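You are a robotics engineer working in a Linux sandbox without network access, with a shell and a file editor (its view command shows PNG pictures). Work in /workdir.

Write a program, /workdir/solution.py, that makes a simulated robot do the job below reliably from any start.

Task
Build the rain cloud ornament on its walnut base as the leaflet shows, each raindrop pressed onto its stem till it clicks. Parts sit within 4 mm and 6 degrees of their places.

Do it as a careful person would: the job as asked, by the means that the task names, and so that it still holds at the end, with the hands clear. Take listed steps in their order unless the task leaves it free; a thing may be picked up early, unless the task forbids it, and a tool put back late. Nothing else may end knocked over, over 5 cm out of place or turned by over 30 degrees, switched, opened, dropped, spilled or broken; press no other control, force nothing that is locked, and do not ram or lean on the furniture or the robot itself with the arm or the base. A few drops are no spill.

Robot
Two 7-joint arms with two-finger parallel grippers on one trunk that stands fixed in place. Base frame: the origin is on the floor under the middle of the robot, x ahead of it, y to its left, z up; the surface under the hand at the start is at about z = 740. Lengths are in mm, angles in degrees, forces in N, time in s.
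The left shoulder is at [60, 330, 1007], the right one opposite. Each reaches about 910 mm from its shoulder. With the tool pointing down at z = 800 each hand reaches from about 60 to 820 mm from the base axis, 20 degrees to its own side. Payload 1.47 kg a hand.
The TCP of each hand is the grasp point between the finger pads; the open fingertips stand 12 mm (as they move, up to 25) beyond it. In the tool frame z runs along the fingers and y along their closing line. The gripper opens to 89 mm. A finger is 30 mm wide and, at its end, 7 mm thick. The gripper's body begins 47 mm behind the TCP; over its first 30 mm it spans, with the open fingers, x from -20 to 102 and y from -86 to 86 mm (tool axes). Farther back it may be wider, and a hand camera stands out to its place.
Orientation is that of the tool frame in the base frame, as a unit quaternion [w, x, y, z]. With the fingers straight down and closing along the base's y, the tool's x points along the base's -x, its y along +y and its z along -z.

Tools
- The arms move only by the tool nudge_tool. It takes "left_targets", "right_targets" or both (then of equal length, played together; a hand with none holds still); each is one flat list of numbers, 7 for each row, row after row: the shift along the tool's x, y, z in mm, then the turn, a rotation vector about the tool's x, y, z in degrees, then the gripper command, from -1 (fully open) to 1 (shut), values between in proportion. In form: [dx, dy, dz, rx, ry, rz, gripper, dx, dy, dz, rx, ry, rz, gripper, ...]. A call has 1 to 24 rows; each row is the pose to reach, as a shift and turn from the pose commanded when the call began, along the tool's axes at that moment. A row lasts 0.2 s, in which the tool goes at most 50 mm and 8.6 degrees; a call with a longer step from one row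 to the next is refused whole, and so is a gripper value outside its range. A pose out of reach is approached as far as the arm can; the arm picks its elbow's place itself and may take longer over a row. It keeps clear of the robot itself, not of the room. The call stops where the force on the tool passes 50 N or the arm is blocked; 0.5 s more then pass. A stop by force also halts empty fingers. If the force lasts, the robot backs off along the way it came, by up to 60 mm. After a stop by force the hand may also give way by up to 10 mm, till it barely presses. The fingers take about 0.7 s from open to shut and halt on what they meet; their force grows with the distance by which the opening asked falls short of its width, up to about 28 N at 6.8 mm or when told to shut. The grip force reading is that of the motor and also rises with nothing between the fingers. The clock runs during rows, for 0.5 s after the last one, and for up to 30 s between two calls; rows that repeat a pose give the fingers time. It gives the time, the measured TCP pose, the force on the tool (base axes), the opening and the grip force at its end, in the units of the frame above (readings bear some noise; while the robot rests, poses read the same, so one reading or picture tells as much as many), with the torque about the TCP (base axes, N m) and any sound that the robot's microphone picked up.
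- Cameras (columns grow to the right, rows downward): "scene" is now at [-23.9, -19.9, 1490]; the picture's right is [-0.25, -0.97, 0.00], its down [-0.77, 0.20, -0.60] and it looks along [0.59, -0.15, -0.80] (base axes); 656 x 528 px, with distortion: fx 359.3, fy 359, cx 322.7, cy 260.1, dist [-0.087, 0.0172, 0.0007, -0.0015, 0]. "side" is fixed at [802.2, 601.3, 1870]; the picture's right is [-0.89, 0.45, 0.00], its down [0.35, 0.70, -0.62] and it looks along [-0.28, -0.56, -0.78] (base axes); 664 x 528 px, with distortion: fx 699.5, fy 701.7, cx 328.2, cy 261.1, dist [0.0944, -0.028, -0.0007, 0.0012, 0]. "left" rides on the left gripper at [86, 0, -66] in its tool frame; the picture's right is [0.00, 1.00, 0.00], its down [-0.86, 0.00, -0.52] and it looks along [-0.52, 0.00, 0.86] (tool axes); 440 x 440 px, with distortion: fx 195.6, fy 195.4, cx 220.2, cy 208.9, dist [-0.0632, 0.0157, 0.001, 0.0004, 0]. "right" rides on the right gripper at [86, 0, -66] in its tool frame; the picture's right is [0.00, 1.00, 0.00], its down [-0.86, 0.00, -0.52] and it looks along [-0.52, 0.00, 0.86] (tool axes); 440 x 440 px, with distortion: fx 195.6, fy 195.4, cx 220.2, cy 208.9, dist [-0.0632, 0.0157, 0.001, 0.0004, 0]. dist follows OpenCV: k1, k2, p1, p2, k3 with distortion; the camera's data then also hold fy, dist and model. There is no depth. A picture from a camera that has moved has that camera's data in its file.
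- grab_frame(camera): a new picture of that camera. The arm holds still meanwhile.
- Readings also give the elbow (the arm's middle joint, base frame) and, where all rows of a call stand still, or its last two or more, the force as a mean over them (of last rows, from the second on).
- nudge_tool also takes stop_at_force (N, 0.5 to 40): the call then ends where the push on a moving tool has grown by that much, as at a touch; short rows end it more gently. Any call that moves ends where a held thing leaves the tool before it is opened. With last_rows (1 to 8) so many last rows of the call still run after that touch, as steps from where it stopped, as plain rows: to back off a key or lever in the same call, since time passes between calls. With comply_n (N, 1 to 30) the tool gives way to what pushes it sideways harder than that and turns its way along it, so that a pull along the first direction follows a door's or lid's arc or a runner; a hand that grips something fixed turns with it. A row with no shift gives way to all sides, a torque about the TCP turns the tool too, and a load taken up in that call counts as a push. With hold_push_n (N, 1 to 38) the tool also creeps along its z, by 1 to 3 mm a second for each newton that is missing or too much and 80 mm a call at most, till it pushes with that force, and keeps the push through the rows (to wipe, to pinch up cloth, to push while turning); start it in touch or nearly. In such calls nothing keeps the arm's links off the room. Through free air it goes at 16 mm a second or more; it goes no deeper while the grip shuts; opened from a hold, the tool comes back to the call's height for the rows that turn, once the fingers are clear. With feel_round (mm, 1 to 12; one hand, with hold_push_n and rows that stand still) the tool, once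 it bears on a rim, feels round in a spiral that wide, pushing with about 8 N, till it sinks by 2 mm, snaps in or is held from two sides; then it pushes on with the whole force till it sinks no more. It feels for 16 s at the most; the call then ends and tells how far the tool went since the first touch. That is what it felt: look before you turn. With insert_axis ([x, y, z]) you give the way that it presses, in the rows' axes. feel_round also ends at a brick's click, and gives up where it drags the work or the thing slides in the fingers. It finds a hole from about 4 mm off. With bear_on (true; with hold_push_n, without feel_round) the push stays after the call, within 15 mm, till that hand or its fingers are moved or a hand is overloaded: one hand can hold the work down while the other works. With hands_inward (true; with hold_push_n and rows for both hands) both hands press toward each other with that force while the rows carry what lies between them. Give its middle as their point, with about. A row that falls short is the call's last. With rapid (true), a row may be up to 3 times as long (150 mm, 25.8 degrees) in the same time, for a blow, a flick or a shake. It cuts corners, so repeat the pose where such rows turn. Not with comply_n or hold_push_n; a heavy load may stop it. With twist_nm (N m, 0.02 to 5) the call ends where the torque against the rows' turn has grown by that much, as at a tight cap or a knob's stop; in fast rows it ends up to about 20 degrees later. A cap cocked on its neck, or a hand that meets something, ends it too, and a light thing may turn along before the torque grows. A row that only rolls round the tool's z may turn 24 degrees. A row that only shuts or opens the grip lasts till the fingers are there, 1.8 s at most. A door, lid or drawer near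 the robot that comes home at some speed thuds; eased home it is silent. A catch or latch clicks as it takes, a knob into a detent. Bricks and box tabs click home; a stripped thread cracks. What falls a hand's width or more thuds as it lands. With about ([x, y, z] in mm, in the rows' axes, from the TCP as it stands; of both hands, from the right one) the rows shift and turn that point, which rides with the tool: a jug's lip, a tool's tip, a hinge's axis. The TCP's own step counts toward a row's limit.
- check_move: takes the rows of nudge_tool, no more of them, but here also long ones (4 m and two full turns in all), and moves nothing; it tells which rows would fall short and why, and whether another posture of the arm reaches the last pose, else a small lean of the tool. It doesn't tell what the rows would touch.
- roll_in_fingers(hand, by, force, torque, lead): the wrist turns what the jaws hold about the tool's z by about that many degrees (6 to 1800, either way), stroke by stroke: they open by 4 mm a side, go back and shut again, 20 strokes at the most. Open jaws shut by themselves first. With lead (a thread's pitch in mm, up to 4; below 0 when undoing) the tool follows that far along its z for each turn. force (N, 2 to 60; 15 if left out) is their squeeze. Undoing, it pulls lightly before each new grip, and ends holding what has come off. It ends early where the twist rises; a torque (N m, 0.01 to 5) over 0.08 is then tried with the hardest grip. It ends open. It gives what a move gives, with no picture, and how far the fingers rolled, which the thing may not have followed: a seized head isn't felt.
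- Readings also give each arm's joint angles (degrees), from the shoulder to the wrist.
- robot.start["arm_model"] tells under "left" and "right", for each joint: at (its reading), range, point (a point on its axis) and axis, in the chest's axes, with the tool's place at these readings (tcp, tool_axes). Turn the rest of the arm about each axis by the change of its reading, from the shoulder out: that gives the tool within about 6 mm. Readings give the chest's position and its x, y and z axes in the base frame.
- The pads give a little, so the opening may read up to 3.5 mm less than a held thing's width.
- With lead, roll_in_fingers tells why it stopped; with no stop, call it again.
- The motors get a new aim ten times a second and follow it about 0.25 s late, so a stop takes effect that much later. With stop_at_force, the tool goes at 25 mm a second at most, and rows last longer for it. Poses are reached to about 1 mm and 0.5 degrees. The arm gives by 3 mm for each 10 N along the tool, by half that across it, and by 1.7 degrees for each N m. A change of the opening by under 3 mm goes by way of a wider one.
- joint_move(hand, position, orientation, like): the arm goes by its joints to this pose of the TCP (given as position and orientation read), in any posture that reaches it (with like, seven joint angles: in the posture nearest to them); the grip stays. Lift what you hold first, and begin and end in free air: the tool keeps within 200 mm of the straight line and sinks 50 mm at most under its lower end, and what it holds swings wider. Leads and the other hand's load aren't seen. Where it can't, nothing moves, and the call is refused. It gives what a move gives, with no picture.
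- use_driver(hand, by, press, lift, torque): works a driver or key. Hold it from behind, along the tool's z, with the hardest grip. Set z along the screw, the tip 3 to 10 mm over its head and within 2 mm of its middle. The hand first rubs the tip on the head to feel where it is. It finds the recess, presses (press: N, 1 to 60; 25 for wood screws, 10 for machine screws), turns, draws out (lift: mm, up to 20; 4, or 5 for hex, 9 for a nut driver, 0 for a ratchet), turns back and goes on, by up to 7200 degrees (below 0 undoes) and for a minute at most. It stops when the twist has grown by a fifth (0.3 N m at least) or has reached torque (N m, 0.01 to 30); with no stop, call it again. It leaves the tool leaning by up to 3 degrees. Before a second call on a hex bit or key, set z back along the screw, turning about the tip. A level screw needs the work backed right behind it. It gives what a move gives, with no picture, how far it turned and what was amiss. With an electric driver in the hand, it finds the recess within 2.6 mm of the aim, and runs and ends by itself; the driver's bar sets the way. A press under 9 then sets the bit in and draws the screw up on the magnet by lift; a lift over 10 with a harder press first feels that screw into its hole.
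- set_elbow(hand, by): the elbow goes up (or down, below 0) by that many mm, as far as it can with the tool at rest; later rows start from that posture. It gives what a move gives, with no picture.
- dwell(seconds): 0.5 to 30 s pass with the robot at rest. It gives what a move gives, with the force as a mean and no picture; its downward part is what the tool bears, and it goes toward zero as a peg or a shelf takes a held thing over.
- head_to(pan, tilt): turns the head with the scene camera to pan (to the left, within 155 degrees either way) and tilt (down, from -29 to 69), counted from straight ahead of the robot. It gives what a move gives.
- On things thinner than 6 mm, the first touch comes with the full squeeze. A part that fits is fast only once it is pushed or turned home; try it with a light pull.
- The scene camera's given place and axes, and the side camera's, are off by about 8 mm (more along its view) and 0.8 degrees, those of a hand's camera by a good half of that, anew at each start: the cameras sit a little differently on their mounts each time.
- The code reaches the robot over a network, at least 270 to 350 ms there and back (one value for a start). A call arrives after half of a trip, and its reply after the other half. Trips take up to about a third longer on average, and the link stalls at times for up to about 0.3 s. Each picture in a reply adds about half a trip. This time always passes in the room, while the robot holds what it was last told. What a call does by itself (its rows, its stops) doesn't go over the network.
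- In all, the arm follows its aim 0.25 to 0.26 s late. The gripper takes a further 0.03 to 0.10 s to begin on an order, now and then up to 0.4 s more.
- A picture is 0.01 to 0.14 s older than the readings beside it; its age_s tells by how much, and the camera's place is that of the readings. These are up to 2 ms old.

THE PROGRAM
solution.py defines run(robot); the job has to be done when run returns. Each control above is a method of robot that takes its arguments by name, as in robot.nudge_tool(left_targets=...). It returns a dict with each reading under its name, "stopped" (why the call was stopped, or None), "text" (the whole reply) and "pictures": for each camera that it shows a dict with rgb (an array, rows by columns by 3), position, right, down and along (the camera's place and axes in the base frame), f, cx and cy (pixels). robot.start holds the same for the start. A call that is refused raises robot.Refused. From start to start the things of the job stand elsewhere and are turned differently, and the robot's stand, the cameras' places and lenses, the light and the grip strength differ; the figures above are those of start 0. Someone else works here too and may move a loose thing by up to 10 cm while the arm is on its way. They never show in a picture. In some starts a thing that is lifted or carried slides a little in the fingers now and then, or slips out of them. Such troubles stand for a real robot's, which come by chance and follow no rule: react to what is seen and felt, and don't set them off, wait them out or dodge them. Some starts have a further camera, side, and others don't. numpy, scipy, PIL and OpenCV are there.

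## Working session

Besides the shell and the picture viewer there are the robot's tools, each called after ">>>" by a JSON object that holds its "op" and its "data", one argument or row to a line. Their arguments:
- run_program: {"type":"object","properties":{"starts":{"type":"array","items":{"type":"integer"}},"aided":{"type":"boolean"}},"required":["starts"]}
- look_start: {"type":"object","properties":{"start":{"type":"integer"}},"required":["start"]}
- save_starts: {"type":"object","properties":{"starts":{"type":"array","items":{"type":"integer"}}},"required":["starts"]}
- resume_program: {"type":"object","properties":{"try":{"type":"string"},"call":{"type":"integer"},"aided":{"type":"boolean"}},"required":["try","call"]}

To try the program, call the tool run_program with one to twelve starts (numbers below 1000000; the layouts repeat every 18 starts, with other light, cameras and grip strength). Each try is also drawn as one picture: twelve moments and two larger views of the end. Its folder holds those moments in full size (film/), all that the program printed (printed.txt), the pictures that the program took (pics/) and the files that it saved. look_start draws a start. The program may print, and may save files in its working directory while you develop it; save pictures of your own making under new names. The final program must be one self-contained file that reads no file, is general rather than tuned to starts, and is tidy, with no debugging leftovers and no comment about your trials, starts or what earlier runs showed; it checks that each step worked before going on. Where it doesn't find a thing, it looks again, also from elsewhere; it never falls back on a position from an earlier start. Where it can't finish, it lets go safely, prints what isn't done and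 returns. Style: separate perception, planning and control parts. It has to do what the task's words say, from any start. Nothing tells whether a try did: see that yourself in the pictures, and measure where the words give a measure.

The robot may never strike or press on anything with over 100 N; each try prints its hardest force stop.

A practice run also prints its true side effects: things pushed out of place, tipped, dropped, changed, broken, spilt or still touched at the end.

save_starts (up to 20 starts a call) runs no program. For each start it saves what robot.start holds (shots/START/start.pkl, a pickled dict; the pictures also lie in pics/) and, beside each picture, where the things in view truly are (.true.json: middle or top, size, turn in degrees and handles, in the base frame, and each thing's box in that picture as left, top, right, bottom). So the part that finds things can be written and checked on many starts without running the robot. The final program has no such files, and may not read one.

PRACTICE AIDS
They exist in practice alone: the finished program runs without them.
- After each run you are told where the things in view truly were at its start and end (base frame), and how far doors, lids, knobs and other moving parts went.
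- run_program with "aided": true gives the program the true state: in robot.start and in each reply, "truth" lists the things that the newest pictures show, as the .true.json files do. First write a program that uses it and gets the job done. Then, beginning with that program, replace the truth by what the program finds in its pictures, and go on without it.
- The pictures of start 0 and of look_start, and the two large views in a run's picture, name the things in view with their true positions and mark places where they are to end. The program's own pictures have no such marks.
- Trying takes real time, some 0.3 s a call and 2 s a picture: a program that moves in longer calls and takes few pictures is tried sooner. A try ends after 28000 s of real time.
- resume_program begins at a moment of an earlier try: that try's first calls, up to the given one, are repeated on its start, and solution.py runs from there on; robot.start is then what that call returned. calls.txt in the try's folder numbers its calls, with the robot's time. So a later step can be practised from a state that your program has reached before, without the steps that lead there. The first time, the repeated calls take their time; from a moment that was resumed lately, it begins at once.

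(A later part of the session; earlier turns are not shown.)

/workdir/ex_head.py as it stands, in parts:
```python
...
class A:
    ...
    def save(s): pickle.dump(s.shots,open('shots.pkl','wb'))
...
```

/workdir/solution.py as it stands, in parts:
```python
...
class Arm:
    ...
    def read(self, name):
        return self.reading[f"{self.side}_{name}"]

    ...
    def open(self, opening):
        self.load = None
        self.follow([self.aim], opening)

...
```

View /tmp/ends.png

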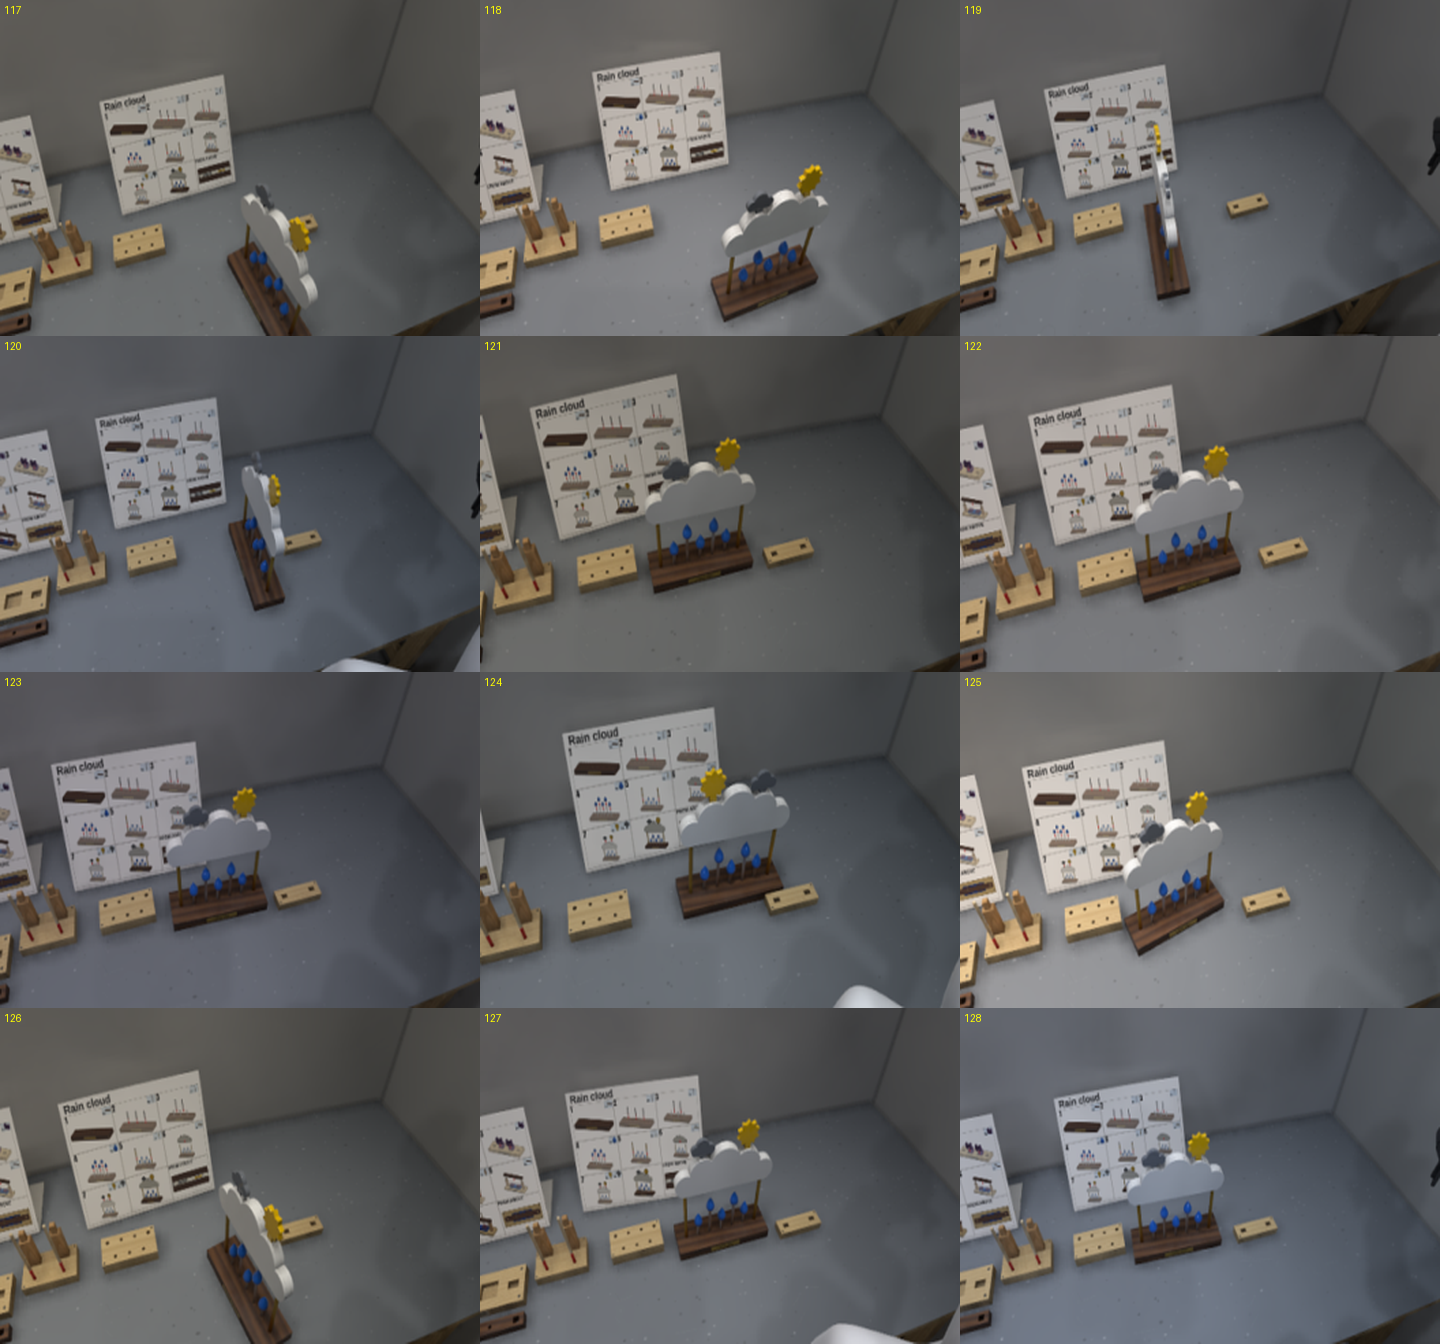

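>>> {"op": "run_program", "data": {
  "starts": [129,130,131,132,133,134,135,136,137,138,139,140]
}}

```text
start 129: the program ran to its end; ended at 714 s after 291 calls; force stops 0; side effects: none; picture: runs/039_start129/film.png
truly, at the start (base frame, mm): walnut base middle [579.0, -186.0, 753.0], turned 86.0 degrees; brass post middle [642.0, 110.0, 832.0], turned -90.0 degrees; brass post middle [642.0, -10.0, 832.0], turned -90.0 degrees; short stem middle [598.0, 90.0, 775.0], turned -90.0 degrees; long stem middle [642.0, 70.0, 795.0], turned -90.0 degrees; short stem middle [598.0, 50.0, 775.0], turned -90.0 degrees; long stem middle [642.0, 30.0, 795.0], turned -90.0 degrees; short stem middle [598.0, 10.0, 775.0], turned -90.0 degrees; white cloud middle [728.0, -444.0, 793.0], turned -62.0 degrees; small gray cloud middle [540.0, -410.0, 779.0], turned -90.0 degrees; sun middle [540.0, -500.0, 790.0], turned -90.0 degrees; raindrop middle [527.0, 66.0, 758.0], turned 57.0 degrees; raindrop middle [447.0, -204.0, 758.0], turned 116.0 degrees; raindrop middle [476.0, -155.0, 758.0], turned 71.0 degrees; raindrop middle [482.0, 200.0, 758.0], turned 16.0 degrees; raindrop middle [417.0, -395.0, 758.0], turned 148.0 degrees
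truly, at the end (base frame, mm): walnut base middle [578.0, -186.0, 753.0], turned 85.0 degrees; brass post middle [586.0, -76.0, 835.0], turned -64.0 degrees; brass post middle [569.0, -295.0, 835.0], turned -109.0 degrees; short stem middle [578.0, -186.0, 778.0], turned -110.0 degrees; long stem middle [581.0, -149.0, 798.0], turned -65.0 degrees; short stem middle [572.0, -257.0, 778.0], turned -124.0 degrees; long stem middle [575.0, -221.0, 798.0], turned -139.0 degrees; short stem middle [583.0, -114.0, 778.0], turned -110.0 degrees; white cloud middle [577.0, -186.0, 956.0], turned 86.0 degrees; small gray cloud middle [572.0, -246.0, 1002.0], turned 86.0 degrees; sun middle [582.0, -126.0, 1013.0], turned 86.0 degrees; raindrop middle [572.0, -257.0, 817.0], turned 24.0 degrees; raindrop middle [583.0, -114.0, 817.0], turned 125.0 degrees; raindrop middle [575.0, -221.0, 857.0], turned 51.0 degrees; raindrop middle [578.0, -186.0, 817.0], turned -36.0 degrees; raindrop middle [581.0, -149.0, 857.0], turned 167.0 degrees
The ornament is built.

start 130: the program ran to its end; ended at 684 s after 286 calls; force stops 0; side effects: none; picture: runs/039_start130/film.png
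truly, at the start (base frame, mm): walnut base middle [553.0, -214.0, 753.0], turned -80.0 degrees; brass post middle [642.0, 110.0, 832.0], turned -90.0 degrees; brass post middle [642.0, -10.0, 832.0], turned -90.0 degrees; short stem middle [598.0, 90.0, 775.0], turned -90.0 degrees; long stem middle [642.0, 70.0, 795.0], turned -90.0 degrees; short stem middle [598.0, 50.0, 775.0], turned -90.0 degrees; long stem middle [642.0, 30.0, 795.0], turned -90.0 degrees; short stem middle [598.0, 10.0, 775.0], turned -90.0 degrees; white cloud middle [702.0, -429.0, 793.0], turned -89.0 degrees; small gray cloud middle [540.0, -410.0, 779.0], turned -90.0 degrees; sun middle [540.0, -500.0, 790.0], turned -90.0 degrees; raindrop middle [701.0, -43.0, 758.0], turned 135.0 degrees; raindrop middle [482.0, 55.0, 758.0], turned 96.0 degrees; raindrop middle [394.0, -95.0, 758.0], turned -42.0 degrees; raindrop middle [708.0, -142.0, 758.0], turned 128.0 degrees; raindrop middle [420.0, -181.0, 758.0], turned 64.0 degrees
truly, at the end (base frame, mm): walnut base middle [553.0, -214.0, 753.0], turned -80.0 degrees; brass post middle [572.0, -323.0, 835.0], turned -80.0 degrees; brass post middle [534.0, -106.0, 835.0], turned -125.0 degrees; short stem middle [553.0, -214.0, 778.0], turned -110.0 degrees; long stem middle [559.0, -250.0, 798.0], turned -50.0 degrees; short stem middle [541.0, -143.0, 778.0], turned -110.0 degrees; long stem middle [547.0, -179.0, 798.0], turned -125.0 degrees; short stem middle [566.0, -285.0, 778.0], turned -125.0 degrees; white cloud middle [553.0, -214.0, 956.0], turned -80.0 degrees; small gray cloud middle [542.0, -155.0, 1002.0], turned -79.0 degrees; sun middle [564.0, -273.0, 1013.0], turned -79.0 degrees; raindrop middle [559.0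, -250.0, 857.0], turned 135.0 degrees; raindrop middle [553.0, -214.0, 817.0], turned 60.0 degrees; raindrop middle [566.0, -285.0, 817.0], turned -65.0 degrees; raindrop middle [547.0, -179.0, 857.0], turned 114.0 degrees; raindrop middle [541.0, -143.0, 817.0], turned 66.0 degrees
The ornament is built.

start 131: the program ran to its end; ended at 916 s after 359 calls; force stops 0; side effects: none; picture: runs/039_start131/film.png
truly, at the start (base frame, mm): walnut base middle [450.0, -180.0, 753.0], turned -15.0 degrees; brass post middle [642.0, 110.0, 832.0], turned -90.0 degrees; brass post middle [642.0, -10.0, 832.0], turned -90.0 degrees; short stem middle [598.0, 90.0, 775.0], turned -90.0 degrees; long stem middle [642.0, 70.0, 795.0], turned -90.0 degrees; short stem middle [598.0, 50.0, 775.0], turned -90.0 degrees; long stem middle [642.0, 30.0, 795.0], turned -90.0 degrees; short stem middle [598.0, 10.0, 775.0], turned -90.0 degrees; white cloud middle [642.0, -451.0, 793.0], turned -87.0 degrees; small gray cloud middle [540.0, -410.0, 779.0], turned -90.0 degrees; sun middle [540.0, -500.0, 790.0], turned -90.0 degrees; raindrop middle [796.0, 67.0, 758.0], turned 179.0 degrees; raindrop middle [710.0, 101.0, 758.0], turned -68.0 degrees; raindrop middle [384.0, 33.0, 758.0], turned -38.0 degrees; raindrop middle [471.0, -348.0, 758.0], turned -62.0 degrees; raindrop middle [447.0, -56.0, 758.0], turned -167.0 degrees
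truly, at the end (base frame, mm): walnut base middle [450.0, -180.0, 753.0], turned -15.0 degrees; brass post middle [556.0, -208.0, 835.0], turned -90.0 degrees; brass post middle [343.0, -152.0, 835.0], turned -59.0 degrees; short stem middle [380.0, -161.0, 778.0], turned 165.0 degrees; long stem middle [485.0, -189.0, 798.0], turned 15.0 degrees; short stem middle [450.0, -180.0, 778.0], turned -130.0 degrees; long stem middle [415.0, -171.0, 798.0], turned -149.0 degrees; short stem middle [519.0, -198.0, 778.0], turned -123.0 degrees; white cloud middle [450.0, -181.0, 956.0], turned -15.0 degrees; small gray cloud middle [391.0, -166.0, 1002.0], turned -15.0 degrees; sun middle [507.0, -197.0, 1013.0], turned -15.0 degrees; raindrop middle [415.0, -171.0, 857.0], turned 13.0 degrees; raindrop middle [485.0, -189.0, 857.0], turned -152.0 degrees; raindrop middle [380.0, -161.0, 817.0], turned -68.0 degrees; raindrop middle [519.0, -198.0, 817.0], turned -45.0 degrees; raindrop middle [450.0, -180.0, 817.0], turned 170.0 degrees
white cloud at +0 mm: the white cloud slipped out of the fingers
The ornament is built.

start 132: the program ran to its end; ended at 688 s after 289 calls; force stops 0; side effects: none; picture: runs/039_start132/film.png
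truly, at the start (base frame, mm): walnut base middle [474.0, -213.0, 753.0], turned 0.0 degrees; brass post middle [642.0, 110.0, 832.0], turned -90.0 degrees; brass post middle [642.0, -10.0, 832.0], turned -90.0 degrees; short stem middle [598.0, 90.0, 775.0], turned -90.0 degrees; long stem middle [642.0, 70.0, 795.0], turned -90.0 degrees; short stem middle [598.0, 50.0, 775.0], turned -90.0 degrees; long stem middle [642.0, 30.0, 795.0], turned -90.0 degrees; short stem middle [598.0, 10.0, 775.0], turned -90.0 degrees; white cloud middle [733.0, -433.0, 793.0], turned -116.0 degrees; small gray cloud middle [540.0, -410.0, 779.0], turned -90.0 degrees; sun middle [540.0, -500.0, 790.0], turned -90.0 degrees; raindrop middle [375.0, 60.0, 758.0], turned 98.0 degrees; raindrop middle [704.0, -71.0, 758.0], turned -173.0 degrees; raindrop middle [665.0, -213.0, 758.0], turned -95.0 degrees; raindrop middle [631.0, -102.0, 758.0], turned 144.0 degrees; raindrop middle [460.0, 8.0, 758.0], turned 80.0 degrees
truly, at the end (base frame, mm): walnut base middle [475.0, -212.0, 753.0], turned 0.0 degrees; brass post middle [585.0, -212.0, 835.0], turned -75.0 degrees; brass post middle [365.0, -211.0, 835.0], turned -45.0 degrees; short stem middle [403.0, -211.0, 778.0], turned -180.0 degrees; long stem middle [511.0, -212.0, 798.0], turned -121.0 degrees; short stem middle [475.0, -211.0, 778.0], turned -120.0 degrees; long stem middle [439.0, -212.0, 798.0], turned -135.0 degrees; short stem middle [547.0, -212.0, 778.0], turned -120.0 degrees; white cloud middle [475.0, -211.0, 956.0], turned 0.0 degrees; small gray cloud middle [415.0, -212.0, 1002.0], turned 0.0 degrees; sun middle [536.0, -212.0, 1013.0], turned 0.0 degrees; raindrop middle [439.0, -212.0, 857.0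], turned 61.0 degrees; raindrop middle [511.0, -212.0, 857.0], turned -179.0 degrees; raindrop middle [475.0, -211.0, 817.0], turned -91.0 degrees; raindrop middle [547.0, -212.0, 817.0], turned 123.0 degrees; raindrop middle [403.0, -211.0, 817.0], turned 61.0 degrees
The ornament is built.

start 133: the program ran to its end; ended at 763 s after 311 calls; force stops 0; side effects: none; picture: runs/039_start133/film.png
truly, at the start (base frame, mm): walnut base middle [606.0, -183.0, 753.0], turned -91.0 degrees; brass post middle [642.0, 110.0, 832.0], turned -90.0 degrees; brass post middle [642.0, -10.0, 832.0], turned -90.0 degrees; short stem middle [598.0, 90.0, 775.0], turned -90.0 degrees; long stem middle [642.0, 70.0, 795.0], turned -90.0 degrees; short stem middle [598.0, 50.0, 775.0], turned -90.0 degrees; long stem middle [642.0, 30.0, 795.0], turned -90.0 degrees; short stem middle [598.0, 10.0, 775.0], turned -90.0 degrees; white cloud middle [692.0, -431.0, 793.0], turned -90.0 degrees; small gray cloud middle [540.0, -410.0, 779.0], turned -90.0 degrees; sun middle [540.0, -500.0, 790.0], turned -90.0 degrees; raindrop middle [326.0, -143.0, 758.0], turned -133.0 degrees; raindrop middle [716.0, -133.0, 758.0], turned 165.0 degrees; raindrop middle [747.0, 181.0, 758.0], turned -100.0 degrees; raindrop middle [419.0, 25.0, 758.0], turned 10.0 degrees; raindrop middle [481.0, 78.0, 758.0], turned 133.0 degrees
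truly, at the end (base frame, mm): walnut base middle [607.0, -181.0, 753.0], turned -91.0 degrees; brass post middle [606.0, -291.0, 835.0], turned -91.0 degrees; brass post middle [608.0, -71.0, 835.0], turned -75.0 degrees; short stem middle [607.0, -181.0, 778.0], turned -121.0 degrees; long stem middle [606.0, -217.0, 798.0], turned -60.0 degrees; short stem middle [608.0, -109.0, 778.0], turned -106.0 degrees; long stem middle [607.0, -145.0, 798.0], turned -120.0 degrees; short stem middle [606.0, -253.0, 778.0], turned -120.0 degrees; white cloud middle [608.0, -181.0, 956.0], turned -91.0 degrees; small gray cloud middle [608.0, -121.0, 1002.0], turned -91.0 degrees; sun middle [607.0, -242.0, 1013.0], turned -91.0 degrees; raindrop middle [607.0, -145.0, 857.0], turned 156.0 degrees; raindrop middle [606.0, -253.0, 817.0], turned 123.0 degrees; raindrop middle [606.0, -217.0, 857.0], turned -125.0 degrees; raindrop middle [608.0, -109.0, 817.0], turned -14.0 degrees; raindrop middle [607.0, -181.0, 817.0], turned 107.0 degrees
The ornament is built.

start 134: the program ran to its end; ended at 792 s after 309 calls; force stops 0; side effects: none; picture: runs/039_start134/film.png
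truly, at the start (base frame, mm): walnut base middle [590.0, -200.0, 753.0], turned -86.0 degrees; brass post middle [642.0, 110.0, 832.0], turned -90.0 degrees; brass post middle [642.0, -10.0, 832.0], turned -90.0 degrees; short stem middle [598.0, 90.0, 775.0], turned -90.0 degrees; long stem middle [642.0, 70.0, 795.0], turned -90.0 degrees; short stem middle [598.0, 50.0, 775.0], turned -90.0 degrees; long stem middle [642.0, 30.0, 795.0], turned -90.0 degrees; short stem middle [598.0, 10.0, 775.0], turned -90.0 degrees; white cloud middle [703.0, -427.0, 793.0], turned -99.0 degrees; small gray cloud middle [540.0, -410.0, 779.0], turned -90.0 degrees; sun middle [540.0, -500.0, 790.0], turned -90.0 degrees; raindrop middle [336.0, 12.0, 758.0], turned 145.0 degrees; raindrop middle [388.0, -81.0, 758.0], turned -47.0 degrees; raindrop middle [468.0, 102.0, 758.0], turned 151.0 degrees; raindrop middle [677.0, 177.0, 758.0], turned 152.0 degrees; raindrop middle [477.0, -176.0, 758.0], turned -167.0 degrees
truly, at the end (base frame, mm): walnut base middle [590.0, -200.0, 753.0], turned -86.0 degrees; brass post middle [598.0, -310.0, 835.0], turned -86.0 degrees; brass post middle [584.0, -90.0, 835.0], turned 79.0 degrees; short stem middle [590.0, -200.0, 778.0], turned -117.0 degrees; long stem middle [592.0, -236.0, 798.0], turned -57.0 degrees; short stem middle [585.0, -128.0, 778.0], turned -102.0 degrees; long stem middle [587.0, -164.0, 798.0], turned -131.0 degrees; short stem middle [595.0, -272.0, 778.0], turned -116.0 degrees; white cloud middle [592.0, -200.0, 956.0], turned -86.0 degrees; small gray cloud middle [588.0, -141.0, 1002.0], turned -86.0 degrees; sun middle [596.0, -260.0, 1013.0], turned -87.0 degrees; raindrop middle [587.0,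 -164.0, 857.0], turned 72.0 degrees; raindrop middle [595.0, -272.0, 817.0], turned -70.0 degrees; raindrop middle [590.0, -200.0, 817.0], turned 117.0 degrees; raindrop middle [592.0, -236.0, 857.0], turned 107.0 degrees; raindrop middle [585.0, -128.0, 817.0], turned -179.0 degrees
The ornament is built.

start 135: the program ran to its end; ended at 709 s after 304 calls; force stops 0; side effects: none; picture: runs/039_start135/film.png
truly, at the start (base frame, mm): walnut base middle [379.0, -283.0, 753.0], turned -168.0 degrees; brass post middle [642.0, 110.0, 832.0], turned -90.0 degrees; brass post middle [642.0, -10.0, 832.0], turned -90.0 degrees; short stem middle [598.0, 90.0, 775.0], turned -90.0 degrees; long stem middle [642.0, 70.0, 795.0], turned -90.0 degrees; short stem middle [598.0, 50.0, 775.0], turned -90.0 degrees; long stem middle [642.0, 30.0, 795.0], turned -90.0 degrees; short stem middle [598.0, 10.0, 775.0], turned -90.0 degrees; white cloud middle [655.0, -443.0, 793.0], turned -114.0 degrees; small gray cloud middle [540.0, -410.0, 779.0], turned -90.0 degrees; sun middle [540.0, -500.0, 790.0], turned -90.0 degrees; raindrop middle [519.0, 101.0, 758.0], turned 158.0 degrees; raindrop middle [315.0, 17.0, 758.0], turned 112.0 degrees; raindrop middle [603.0, -245.0, 758.0], turned -25.0 degrees; raindrop middle [351.0, -156.0, 758.0], turned -169.0 degrees; raindrop middle [410.0, -57.0, 758.0], turned 91.0 degrees
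truly, at the end (base frame, mm): walnut base middle [380.0, -282.0, 753.0], turned -168.0 degrees; brass post middle [273.0, -305.0, 835.0], turned -18.0 degrees; brass post middle [488.0, -259.0, 835.0], turned -3.0 degrees; short stem middle [450.0, -267.0, 778.0], turned -168.0 degrees; long stem middle [345.0, -290.0, 798.0], turned 42.0 degrees; short stem middle [380.0, -283.0, 778.0], turned 147.0 degrees; long stem middle [415.0, -275.0, 798.0], turned 147.0 degrees; short stem middle [310.0, -298.0, 778.0], turned 147.0 degrees; white cloud middle [380.0, -281.0, 956.0], turned -168.0 degrees; small gray cloud middle [439.0, -269.0, 1002.0], turned -168.0 degrees; sun middle [322.0, -294.0, 1013.0], turned -168.0 degrees; raindrop middle [415.0, -275.0, 857.0], turned 69.0 degrees; raindrop middle [345.0, -290.0, 857.0], turned 58.0 degrees; raindrop middle [380.0, -283.0, 817.0], turned -26.0 degrees; raindrop middle [310.0, -298.0, 817.0], turned 177.0 degrees; raindrop middle [450.0, -267.0, 817.0], turned 65.0 degrees
The ornament is built.

start 136: the program ran to its end; ended at 951 s after 380 calls; force stops 0; side effects: none; picture: runs/039_start136/film.png
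truly, at the start (base frame, mm): walnut base middle [417.0, -348.0, 753.0], turned -86.0 degrees; brass post middle [692.0, 60.0, 832.0], turned -90.0 degrees; brass post middle [692.0, -60.0, 832.0], turned -90.0 degrees; short stem middle [648.0, 40.0, 775.0], turned -90.0 degrees; long stem middle [692.0, 20.0, 795.0], turned -90.0 degrees; short stem middle [648.0, 0.0, 775.0], turned -90.0 degrees; long stem middle [692.0, -20.0, 795.0], turned -90.0 degrees; short stem middle [648.0, -40.0, 775.0], turned -90.0 degrees; white cloud middle [675.0, -339.0, 793.0], turned -89.0 degrees; small gray cloud middle [590.0, -460.0, 779.0], turned -90.0 degrees; sun middle [590.0, -550.0, 790.0], turned -90.0 degrees; raindrop middle [548.0, -125.0, 758.0], turned -175.0 degrees; raindrop middle [763.0, -176.0, 758.0], turned 64.0 degrees; raindrop middle [729.0, 87.0, 758.0], turned -38.0 degrees; raindrop middle [778.0, -36.0, 758.0], turned -52.0 degrees; raindrop middle [548.0, 18.0, 758.0], turned 106.0 degrees
truly, at the end (base frame, mm): walnut base middle [417.0, -348.0, 753.0], turned -86.0 degrees; brass post middle [425.0, -457.0, 835.0], turned -75.0 degrees; brass post middle [410.0, -238.0, 835.0], turned 19.0 degrees; short stem middle [412.0, -276.0, 778.0], turned 169.0 degrees; long stem middle [415.0, -312.0, 798.0], turned -56.0 degrees; short stem middle [418.0, -348.0, 778.0], turned 130.0 degrees; long stem middle [420.0, -383.0, 798.0], turned 131.0 degrees; short stem middle [423.0, -419.0, 778.0], turned 154.0 degrees; white cloud middle [418.0, -348.0, 956.0], turned -86.0 degrees; small gray cloud middle [414.0, -288.0, 1002.0], turned -86.0 degrees; sun middle [422.0, -407.0, 1013.0], turned -86.0 degrees; raindrop middle [412.0, -276.0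, 817.0], turned 165.0 degrees; raindrop middle [423.0, -419.0, 817.0], turned -166.0 degrees; raindrop middle [420.0, -383.0, 857.0], turned -26.0 degrees; raindrop middle [415.0, -312.0, 857.0], turned -22.0 degrees; raindrop middle [418.0, -348.0, 817.0], turned 70.0 degrees
raindrop at +72 mm: the raindrop slipped out of the fingers
The ornament is built.

start 137: the program ran to its end; ended at 909 s after 366 calls; force stops 0; side effects: none; picture: runs/039_start137/film.png
truly, at the start (base frame, mm): walnut base middle [538.0, -144.0, 753.0], turned -4.0 degrees; brass post middle [692.0, 110.0, 832.0], turned -90.0 degrees; brass post middle [692.0, -10.0, 832.0], turned -90.0 degrees; short stem middle [648.0, 90.0, 775.0], turned -90.0 degrees; long stem middle [692.0, 70.0, 795.0], turned -90.0 degrees; short stem middle [648.0, 50.0, 775.0], turned -90.0 degrees; long stem middle [692.0, 30.0, 795.0], turned -90.0 degrees; short stem middle [648.0, 10.0, 775.0], turned -90.0 degrees; white cloud middle [720.0, -415.0, 793.0], turned -66.0 degrees; small gray cloud middle [590.0, -410.0, 779.0], turned -90.0 degrees; sun middle [590.0, -500.0, 790.0], turned -90.0 degrees; raindrop middle [536.0, 144.0, 758.0], turned -12.0 degrees; raindrop middle [757.0, -147.0, 758.0], turned -122.0 degrees; raindrop middle [750.0, 145.0, 758.0], turned -160.0 degrees; raindrop middle [558.0, 63.0, 758.0], turned 125.0 degrees; raindrop middle [544.0, -424.0, 758.0], turned -43.0 degrees
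truly, at the end (base frame, mm): walnut base middle [538.0, -144.0, 753.0], turned -4.0 degrees; brass post middle [648.0, -151.0, 835.0], turned -63.0 degrees; brass post middle [429.0, -137.0, 835.0], turned -138.0 degrees; short stem middle [538.0, -144.0, 778.0], turned -108.0 degrees; long stem middle [502.0, -142.0, 798.0], turned -64.0 degrees; short stem middle [466.0, -139.0, 778.0], turned -94.0 degrees; long stem middle [574.0, -147.0, 798.0], turned -94.0 degrees; short stem middle [610.0, -149.0, 778.0], turned -109.0 degrees; white cloud middle [539.0, -144.0, 956.0], turned -4.0 degrees; small gray cloud middle [479.0, -140.0, 1002.0], turned -4.0 degrees; sun middle [599.0, -148.0, 1013.0], turned -4.0 degrees; raindrop middle [466.0, -139.0, 817.0], turned -8.0 degrees; raindrop middle [610.0, -149.0, 817.0], turned -112.0 degrees; raindrop middle [574.0, -147.0, 857.0], turned -104.0 degrees; raindrop middle [538.0, -144.0, 817.0], turned 130.0 degrees; raindrop middle [502.0, -142.0, 857.0], turned 137.0 degrees
raindrop at -36 mm: the raindrop slipped out of the fingers
The ornament is built.

start 138: the program ran to its end; ended at 1067 s after 427 calls; force stops 0; side effects: none; picture: runs/039_start138/film.png
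truly, at the start (base frame, mm): walnut base middle [570.0, -326.0, 753.0], turned 179.0 degrees; brass post middle [692.0, 60.0, 832.0], turned -90.0 degrees; brass post middle [692.0, -60.0, 832.0], turned -90.0 degrees; short stem middle [648.0, 40.0, 775.0], turned -90.0 degrees; long stem middle [692.0, 20.0, 795.0], turned -90.0 degrees; short stem middle [648.0, 0.0, 775.0], turned -90.0 degrees; long stem middle [692.0, -20.0, 795.0], turned -90.0 degrees; short stem middle [648.0, -40.0, 775.0], turned -90.0 degrees; white cloud middle [676.0, -532.0, 793.0], turned -83.0 degrees; small gray cloud middle [590.0, -460.0, 779.0], turned -90.0 degrees; sun middle [590.0, -550.0, 790.0], turned -90.0 degrees; raindrop middle [456.0, -53.0, 758.0], turned -74.0 degrees; raindrop middle [549.0, -241.0, 758.0], turned -72.0 degrees; raindrop middle [596.0, -106.0, 758.0], turned 78.0 degrees; raindrop middle [683.0, -157.0, 758.0], turned 8.0 degrees; raindrop middle [534.0, -75.0, 758.0], turned -132.0 degrees
truly, at the end (base frame, mm): walnut base middle [570.0, -326.0, 753.0], turned 179.0 degrees; brass post middle [460.0, -324.0, 835.0], turned -91.0 degrees; brass post middle [680.0, -327.0, 835.0], turned -76.0 degrees; short stem middle [642.0, -327.0, 778.0], turned -123.0 degrees; long stem middle [606.0, -326.0, 798.0], turned -61.0 degrees; short stem middle [498.0, -325.0, 778.0], turned -69.0 degrees; long stem middle [534.0, -325.0, 798.0], turned -121.0 degrees; short stem middle [570.0, -325.0, 778.0], turned -120.0 degrees; white cloud middle [570.0, -325.0, 956.0], turned 179.0 degrees; small gray cloud middle [630.0, -326.0, 1002.0], turned 179.0 degrees; sun middle [510.0, -324.0, 1013.0], turned 179.0 degrees; raindrop middle [642.0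, -327.0, 817.0], turned -107.0 degrees; raindrop middle [534.0, -325.0, 857.0], turned -159.0 degrees; raindrop middle [606.0, -326.0, 857.0], turned 17.0 degrees; raindrop middle [570.0, -325.0, 817.0], turned -17.0 degrees; raindrop middle [498.0, -325.0, 817.0], turned -98.0 degrees
short stem at -72 mm: the short stem slipped out of the fingers
raindrop at +72 mm: the raindrop didn't click
short stem at +72 mm: the short stem slipped out of the fingers
The ornament is built.

start 139: the program ran to its end; ended at 722 s after 298 calls; force stops 0; side effects: none; picture: runs/039_start139/film.png
truly, at the start (base frame, mm): walnut base middle [580.0, -204.0, 753.0], turned -90.0 degrees; brass post middle [642.0, 110.0, 832.0], turned -90.0 degrees; brass post middle [642.0, -10.0, 832.0], turned -90.0 degrees; short stem middle [598.0, 90.0, 775.0], turned -90.0 degrees; long stem middle [642.0, 70.0, 795.0], turned -90.0 degrees; short stem middle [598.0, 50.0, 775.0], turned -90.0 degrees; long stem middle [642.0, 30.0, 795.0], turned -90.0 degrees; short stem middle [598.0, 10.0, 775.0], turned -90.0 degrees; white cloud middle [719.0, -403.0, 793.0], turned -102.0 degrees; small gray cloud middle [540.0, -410.0, 779.0], turned -90.0 degrees; sun middle [540.0, -500.0, 790.0], turned -90.0 degrees; raindrop middle [710.0, 95.0, 758.0], turned 130.0 degrees; raindrop middle [715.0, -64.0, 758.0], turned -39.0 degrees; raindrop middle [545.0, 137.0, 758.0], turned 22.0 degrees; raindrop middle [394.0, 66.0, 758.0], turned 97.0 degrees; raindrop middle [432.0, -395.0, 758.0], turned 118.0 degrees
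truly, at the end (base frame, mm): walnut base middle [581.0, -203.0, 753.0], turned -90.0 degrees; brass post middle [582.0, -313.0, 835.0], turned -90.0 degrees; brass post middle [580.0, -93.0, 835.0], turned -135.0 degrees; short stem middle [581.0, -203.0, 778.0], turned -120.0 degrees; long stem middle [581.0, -239.0, 798.0], turned -60.0 degrees; short stem middle [580.0, -131.0, 778.0], turned -105.0 degrees; long stem middle [581.0, -167.0, 798.0], turned -134.0 degrees; short stem middle [581.0, -275.0, 778.0], turned -120.0 degrees; white cloud middle [582.0, -203.0, 956.0], turned -90.0 degrees; small gray cloud middle [581.0, -142.0, 1002.0], turned -90.0 degrees; sun middle [582.0, -262.0, 1013.0], turned -90.0 degrees; raindrop middle [581.0, -239.0, 857.0], turned 130.0 degrees; raindrop middle [581.0, -275.0, 817.0], turned -23.0 degrees; raindrop middle [581.0, -167.0, 857.0], turned -61.0 degrees; raindrop middle [581.0, -203.0, 817.0], turned 50.0 degrees; raindrop middle [580.0, -131.0, 817.0], turned 151.0 degrees
The ornament is built.

start 140: the program ran to its end; ended at 677 s after 280 calls; force stops 0; side effects: none; picture: runs/039_start140/film.png
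truly, at the start (base frame, mm): walnut base middle [570.0, -223.0, 753.0], turned -89.0 degrees; brass post middle [642.0, 60.0, 832.0], turned -90.0 degrees; brass post middle [642.0, -60.0, 832.0], turned -90.0 degrees; short stem middle [598.0, 40.0, 775.0], turned -90.0 degrees; long stem middle [642.0, 20.0, 795.0], turned -90.0 degrees; short stem middle [598.0, 0.0, 775.0], turned -90.0 degrees; long stem middle [642.0, -20.0, 795.0], turned -90.0 degrees; short stem middle [598.0, -40.0, 775.0], turned -90.0 degrees; white cloud middle [678.0, -417.0, 793.0], turned -90.0 degrees; small gray cloud middle [540.0, -460.0, 779.0], turned -90.0 degrees; sun middle [540.0, -550.0, 790.0], turned -90.0 degrees; raindrop middle [515.0, 135.0, 758.0], turned 175.0 degrees; raindrop middle [365.0, -8.0, 758.0], turned -49.0 degrees; raindrop middle [452.0, -38.0, 758.0], turned 21.0 degrees; raindrop middle [406.0, -177.0, 758.0], turned -158.0 degrees; raindrop middle [504.0, 52.0, 758.0], turned 150.0 degrees
truly, at the end (base frame, mm): walnut base middle [568.0, -222.0, 753.0], turned -89.0 degrees; brass post middle [569.0, -331.0, 835.0], turned -89.0 degrees; brass post middle [566.0, -112.0, 835.0], turned -74.0 degrees; short stem middle [568.0, -222.0, 778.0], turned -119.0 degrees; long stem middle [569.0, -257.0, 798.0], turned -119.0 degrees; short stem middle [566.0, -149.0, 778.0], turned -104.0 degrees; long stem middle [568.0, -185.0, 798.0], turned -119.0 degrees; short stem middle [569.0, -293.0, 778.0], turned -134.0 degrees; white cloud middle [567.0, -221.0, 956.0], turned -89.0 degrees; small gray cloud middle [566.0, -161.0, 1002.0], turned -89.0 degrees; sun middle [568.0, -281.0, 1013.0], turned -89.0 degrees; raindrop middle [569.0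, -257.0, 857.0], turned 115.0 degrees; raindrop middle [568.0, -185.0, 857.0], turned -104.0 degrees; raindrop middle [566.0, -149.0, 817.0], turned 3.0 degrees; raindrop middle [569.0, -293.0, 817.0], turned -170.0 degrees; raindrop middle [568.0, -222.0, 817.0], turned 122.0 degrees
The ornament is built.
```

```bash
cd /workdir && python - <<'EOF'
src=open('/tmp/chk.py').read()
tail=src[src.index('W=['):]
import numpy as np
D={
129:((578,-186,85),[(586,-76,835),(569,-295,835),(578,-186,778),(581,-149,798),(572,-257,778),(575,-221,798),(583,-114,778),(572,-257,817),(583,-114,817),(575,-221,857),(578,-186,817),(581,-149,857)],[(577,-186,956,86),(572,-246,1002,86),(582,-126,1013,86)]),
130:((553,-214,-80),[(572,-323,835),(534,-106,835),(553,-214,778),(559,-250,798),(541,-143,778),(547,-179,798),(566,-285,778),(559,-250,857),(553,-214,817),(566,-285,817),(547,-179,857),(541,-143,817)],[(553,-214,956,-80),(542,-155,1002,-79),(564,-273,1013,-79)]),
131:((450,-180,-15),[(556,-208,835),(343,-152,835),(380,-161,778),(485,-189,798),(450,-180,778),(415,-171,798),(519,-198,778),(415,-171,857),(485,-189,857),(380,-161,817),(519,-198,817),(450,-180,817)],[(450,-181,956,-15),(391,-166,1002,-15),(507,-197,1013,-15)]),
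132:((475,-212,0),[(585,-212,835),(365,-211,835),(403,-211,778),(511,-212,798),(475,-211,778),(439,-212,798),(547,-212,778),(439,-212,857),(511,-212,857),(475,-211,817),(547,-212,817),(403,-211,817)],[(475,-211,956,0),(415,-212,1002,0),(536,-212,1013,0)]),
133:((607,-181,-91),[(606,-291,835),(608,-71,835),(607,-181,778),(606,-217,798),(608,-109,778),(607,-145,798),(606,-253,778),(607,-145,857),(606,-253,817),(606,-217,857),(608,-109,817),(607,-181,817)],[(608,-181,956,-91),(608,-121,1002,-91),(607,-242,1013,-91)]),
134:((590,-200,-86),[(598,-310,835),(584,-90,835),(590,-200,778),(592,-236,798),(585,-128,778),(587,-164,798),(595,-272,778),(587,-164,857),(595,-272,817),(590,-200,817),(592,-236,857),(585,-128,817)],[(592,-200,956,-86),(588,-141,1002,-86),(596,-260,1013,-87)]),
135:((380,-282,-168),[(273,-305,835),(488,-259,835),(450,-267,778),(345,-290,798),(380,-283,778),(415,-275,798),(310,-298,778),(415,-275,857),(345,-290,857),(380,-283,817),(310,-298,817),(450,-267,817)],[(380,-281,956,-168),(439,-269,1002,-168),(322,-294,1013,-168)]),
136:((417,-348,-86),[(425,-457,835),(410,-238,835),(412,-276,778),(415,-312,798),(418,-348,778),(420,-383,798),(423,-419,778),(412,-276,817),(423,-419,817),(420,-383,857),(415,-312,857),(418,-348,817)],[(418,-348,956,-86),(414,-288,1002,-86),(422,-407,1013,-86)]),
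137:((538,-144,-4),[(648,-151,835),(429,-137,835),(538,-144,778),(502,-142,798),(466,-139,778),(574,-147,798),(610,-149,778),(466,-139,817),(610,-149,817),(574,-147,857),(538,-144,817),(502,-142,857)],[(539,-144,956,-4),(479,-140,1002,-4),(599,-148,1013,-4)]),
138:((570,-326,179),[(460,-324,835),(680,-327,835),(642,-327,778),(606,-326,798),(498,-325,778),(534,-325,798),(570,-325,778),(642,-327,817),(534,-325,857),(606,-326,857),(570,-325,817),(498,-325,817)],[(570,-325,956,179),(630,-326,1002,179),(510,-324,1013,179)]),
139:((581,-203,-90),[(582,-313,835),(580,-93,835),(581,-203,778),(581,-239,798),(580,-131,778),(581,-167,798),(581,-275,778),(581,-239,857),(581,-275,817),(581,-167,857),(581,-203,817),(580,-131,817)],[(582,-203,956,-90),(581,-142,1002,-90),(582,-262,1013,-90)]),
140:((568,-222,-89),[(569,-331,835),(566,-112,835),(568,-222,778),(569,-257,798),(566,-149,778),(568,-185,798),(569,-293,778),(569,-257,857),(568,-185,857),(566,-149,817),(569,-293,817),(568,-222,817)],[(567,-221,956,-89),(566,-161,1002,-89),(568,-281,1013,-89)]),
}
exec(tail)
import glob
from PIL import Image, ImageDraw
ims=[]
for s in range(129,141):
    f=sorted(glob.glob(f'/workdir/runs/039_start{s}/film/*.png'))[-1]
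    im=Image.open(f).convert('RGB'); w,h=im.size
    im=im.crop((int(w*.25),int(h*.18),int(w*.80),int(h*.66))).resize((480,336),Image.LANCZOS)
    ImageDraw.Draw(im).text((4,4),str(s),fill='yellow'); ims.append(im)
M=Image.new('RGB',(480*3,336*4))
for i,im in enumerate(ims): M.paste(im,(i%3*480,i//3*336))
M.save('/tmp/ends2.png')
EOF
cmp solution.py runs/039_start140/solution.py && cmp solution.py final_038.py && echo same
```

```text
129 worst rod/drop 1.6 mm, plates 1.3 mm, turn 1 deg
130 worst rod/drop 0.7 mm, plates 0.6 mm, turn 1 deg
131 worst rod/drop 0.9 mm, plates 1.9 mm, turn 0 deg
132 worst rod/drop 1.0 mm, plates 1.0 mm, turn 0 deg
133 worst rod/drop 0.9 mm, plates 1.5 mm, turn 0 deg
134 worst rod/drop 1.7 mm, plates 2.3 mm, turn 1 deg
135 worst rod/drop 1.1 mm, plates 1.0 mm, turn 0 deg
136 worst rod/drop 1.3 mm, plates 1.2 mm, turn 0 deg
137 worst rod/drop 1.0 mm, plates 1.2 mm, turn 0 deg
138 worst rod/drop 1.0 mm, plates 1.0 mm, turn 0 deg
139 worst rod/drop 1.0 mm, plates 1.4 mm, turn 0 deg
140 worst rod/drop 1.3 mm, plates 1.4 mm, turn 0 deg
same
```

View /tmp/ends2.png

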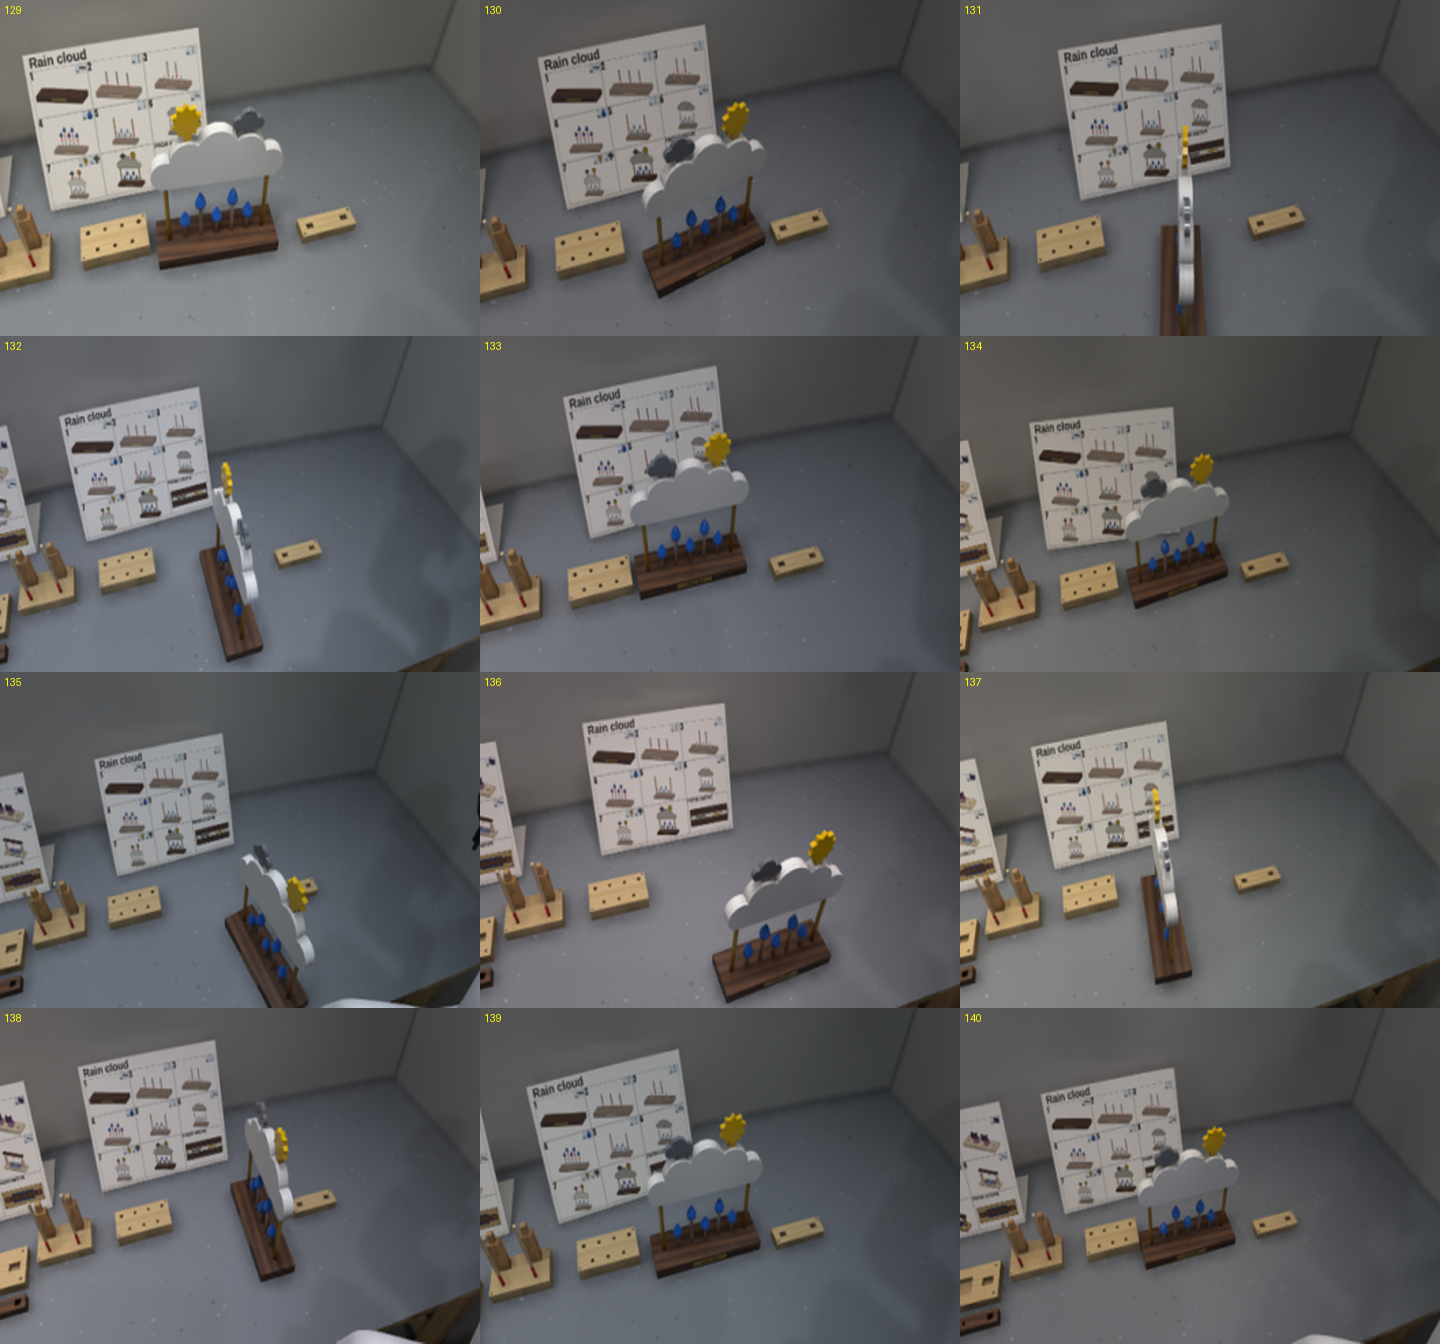

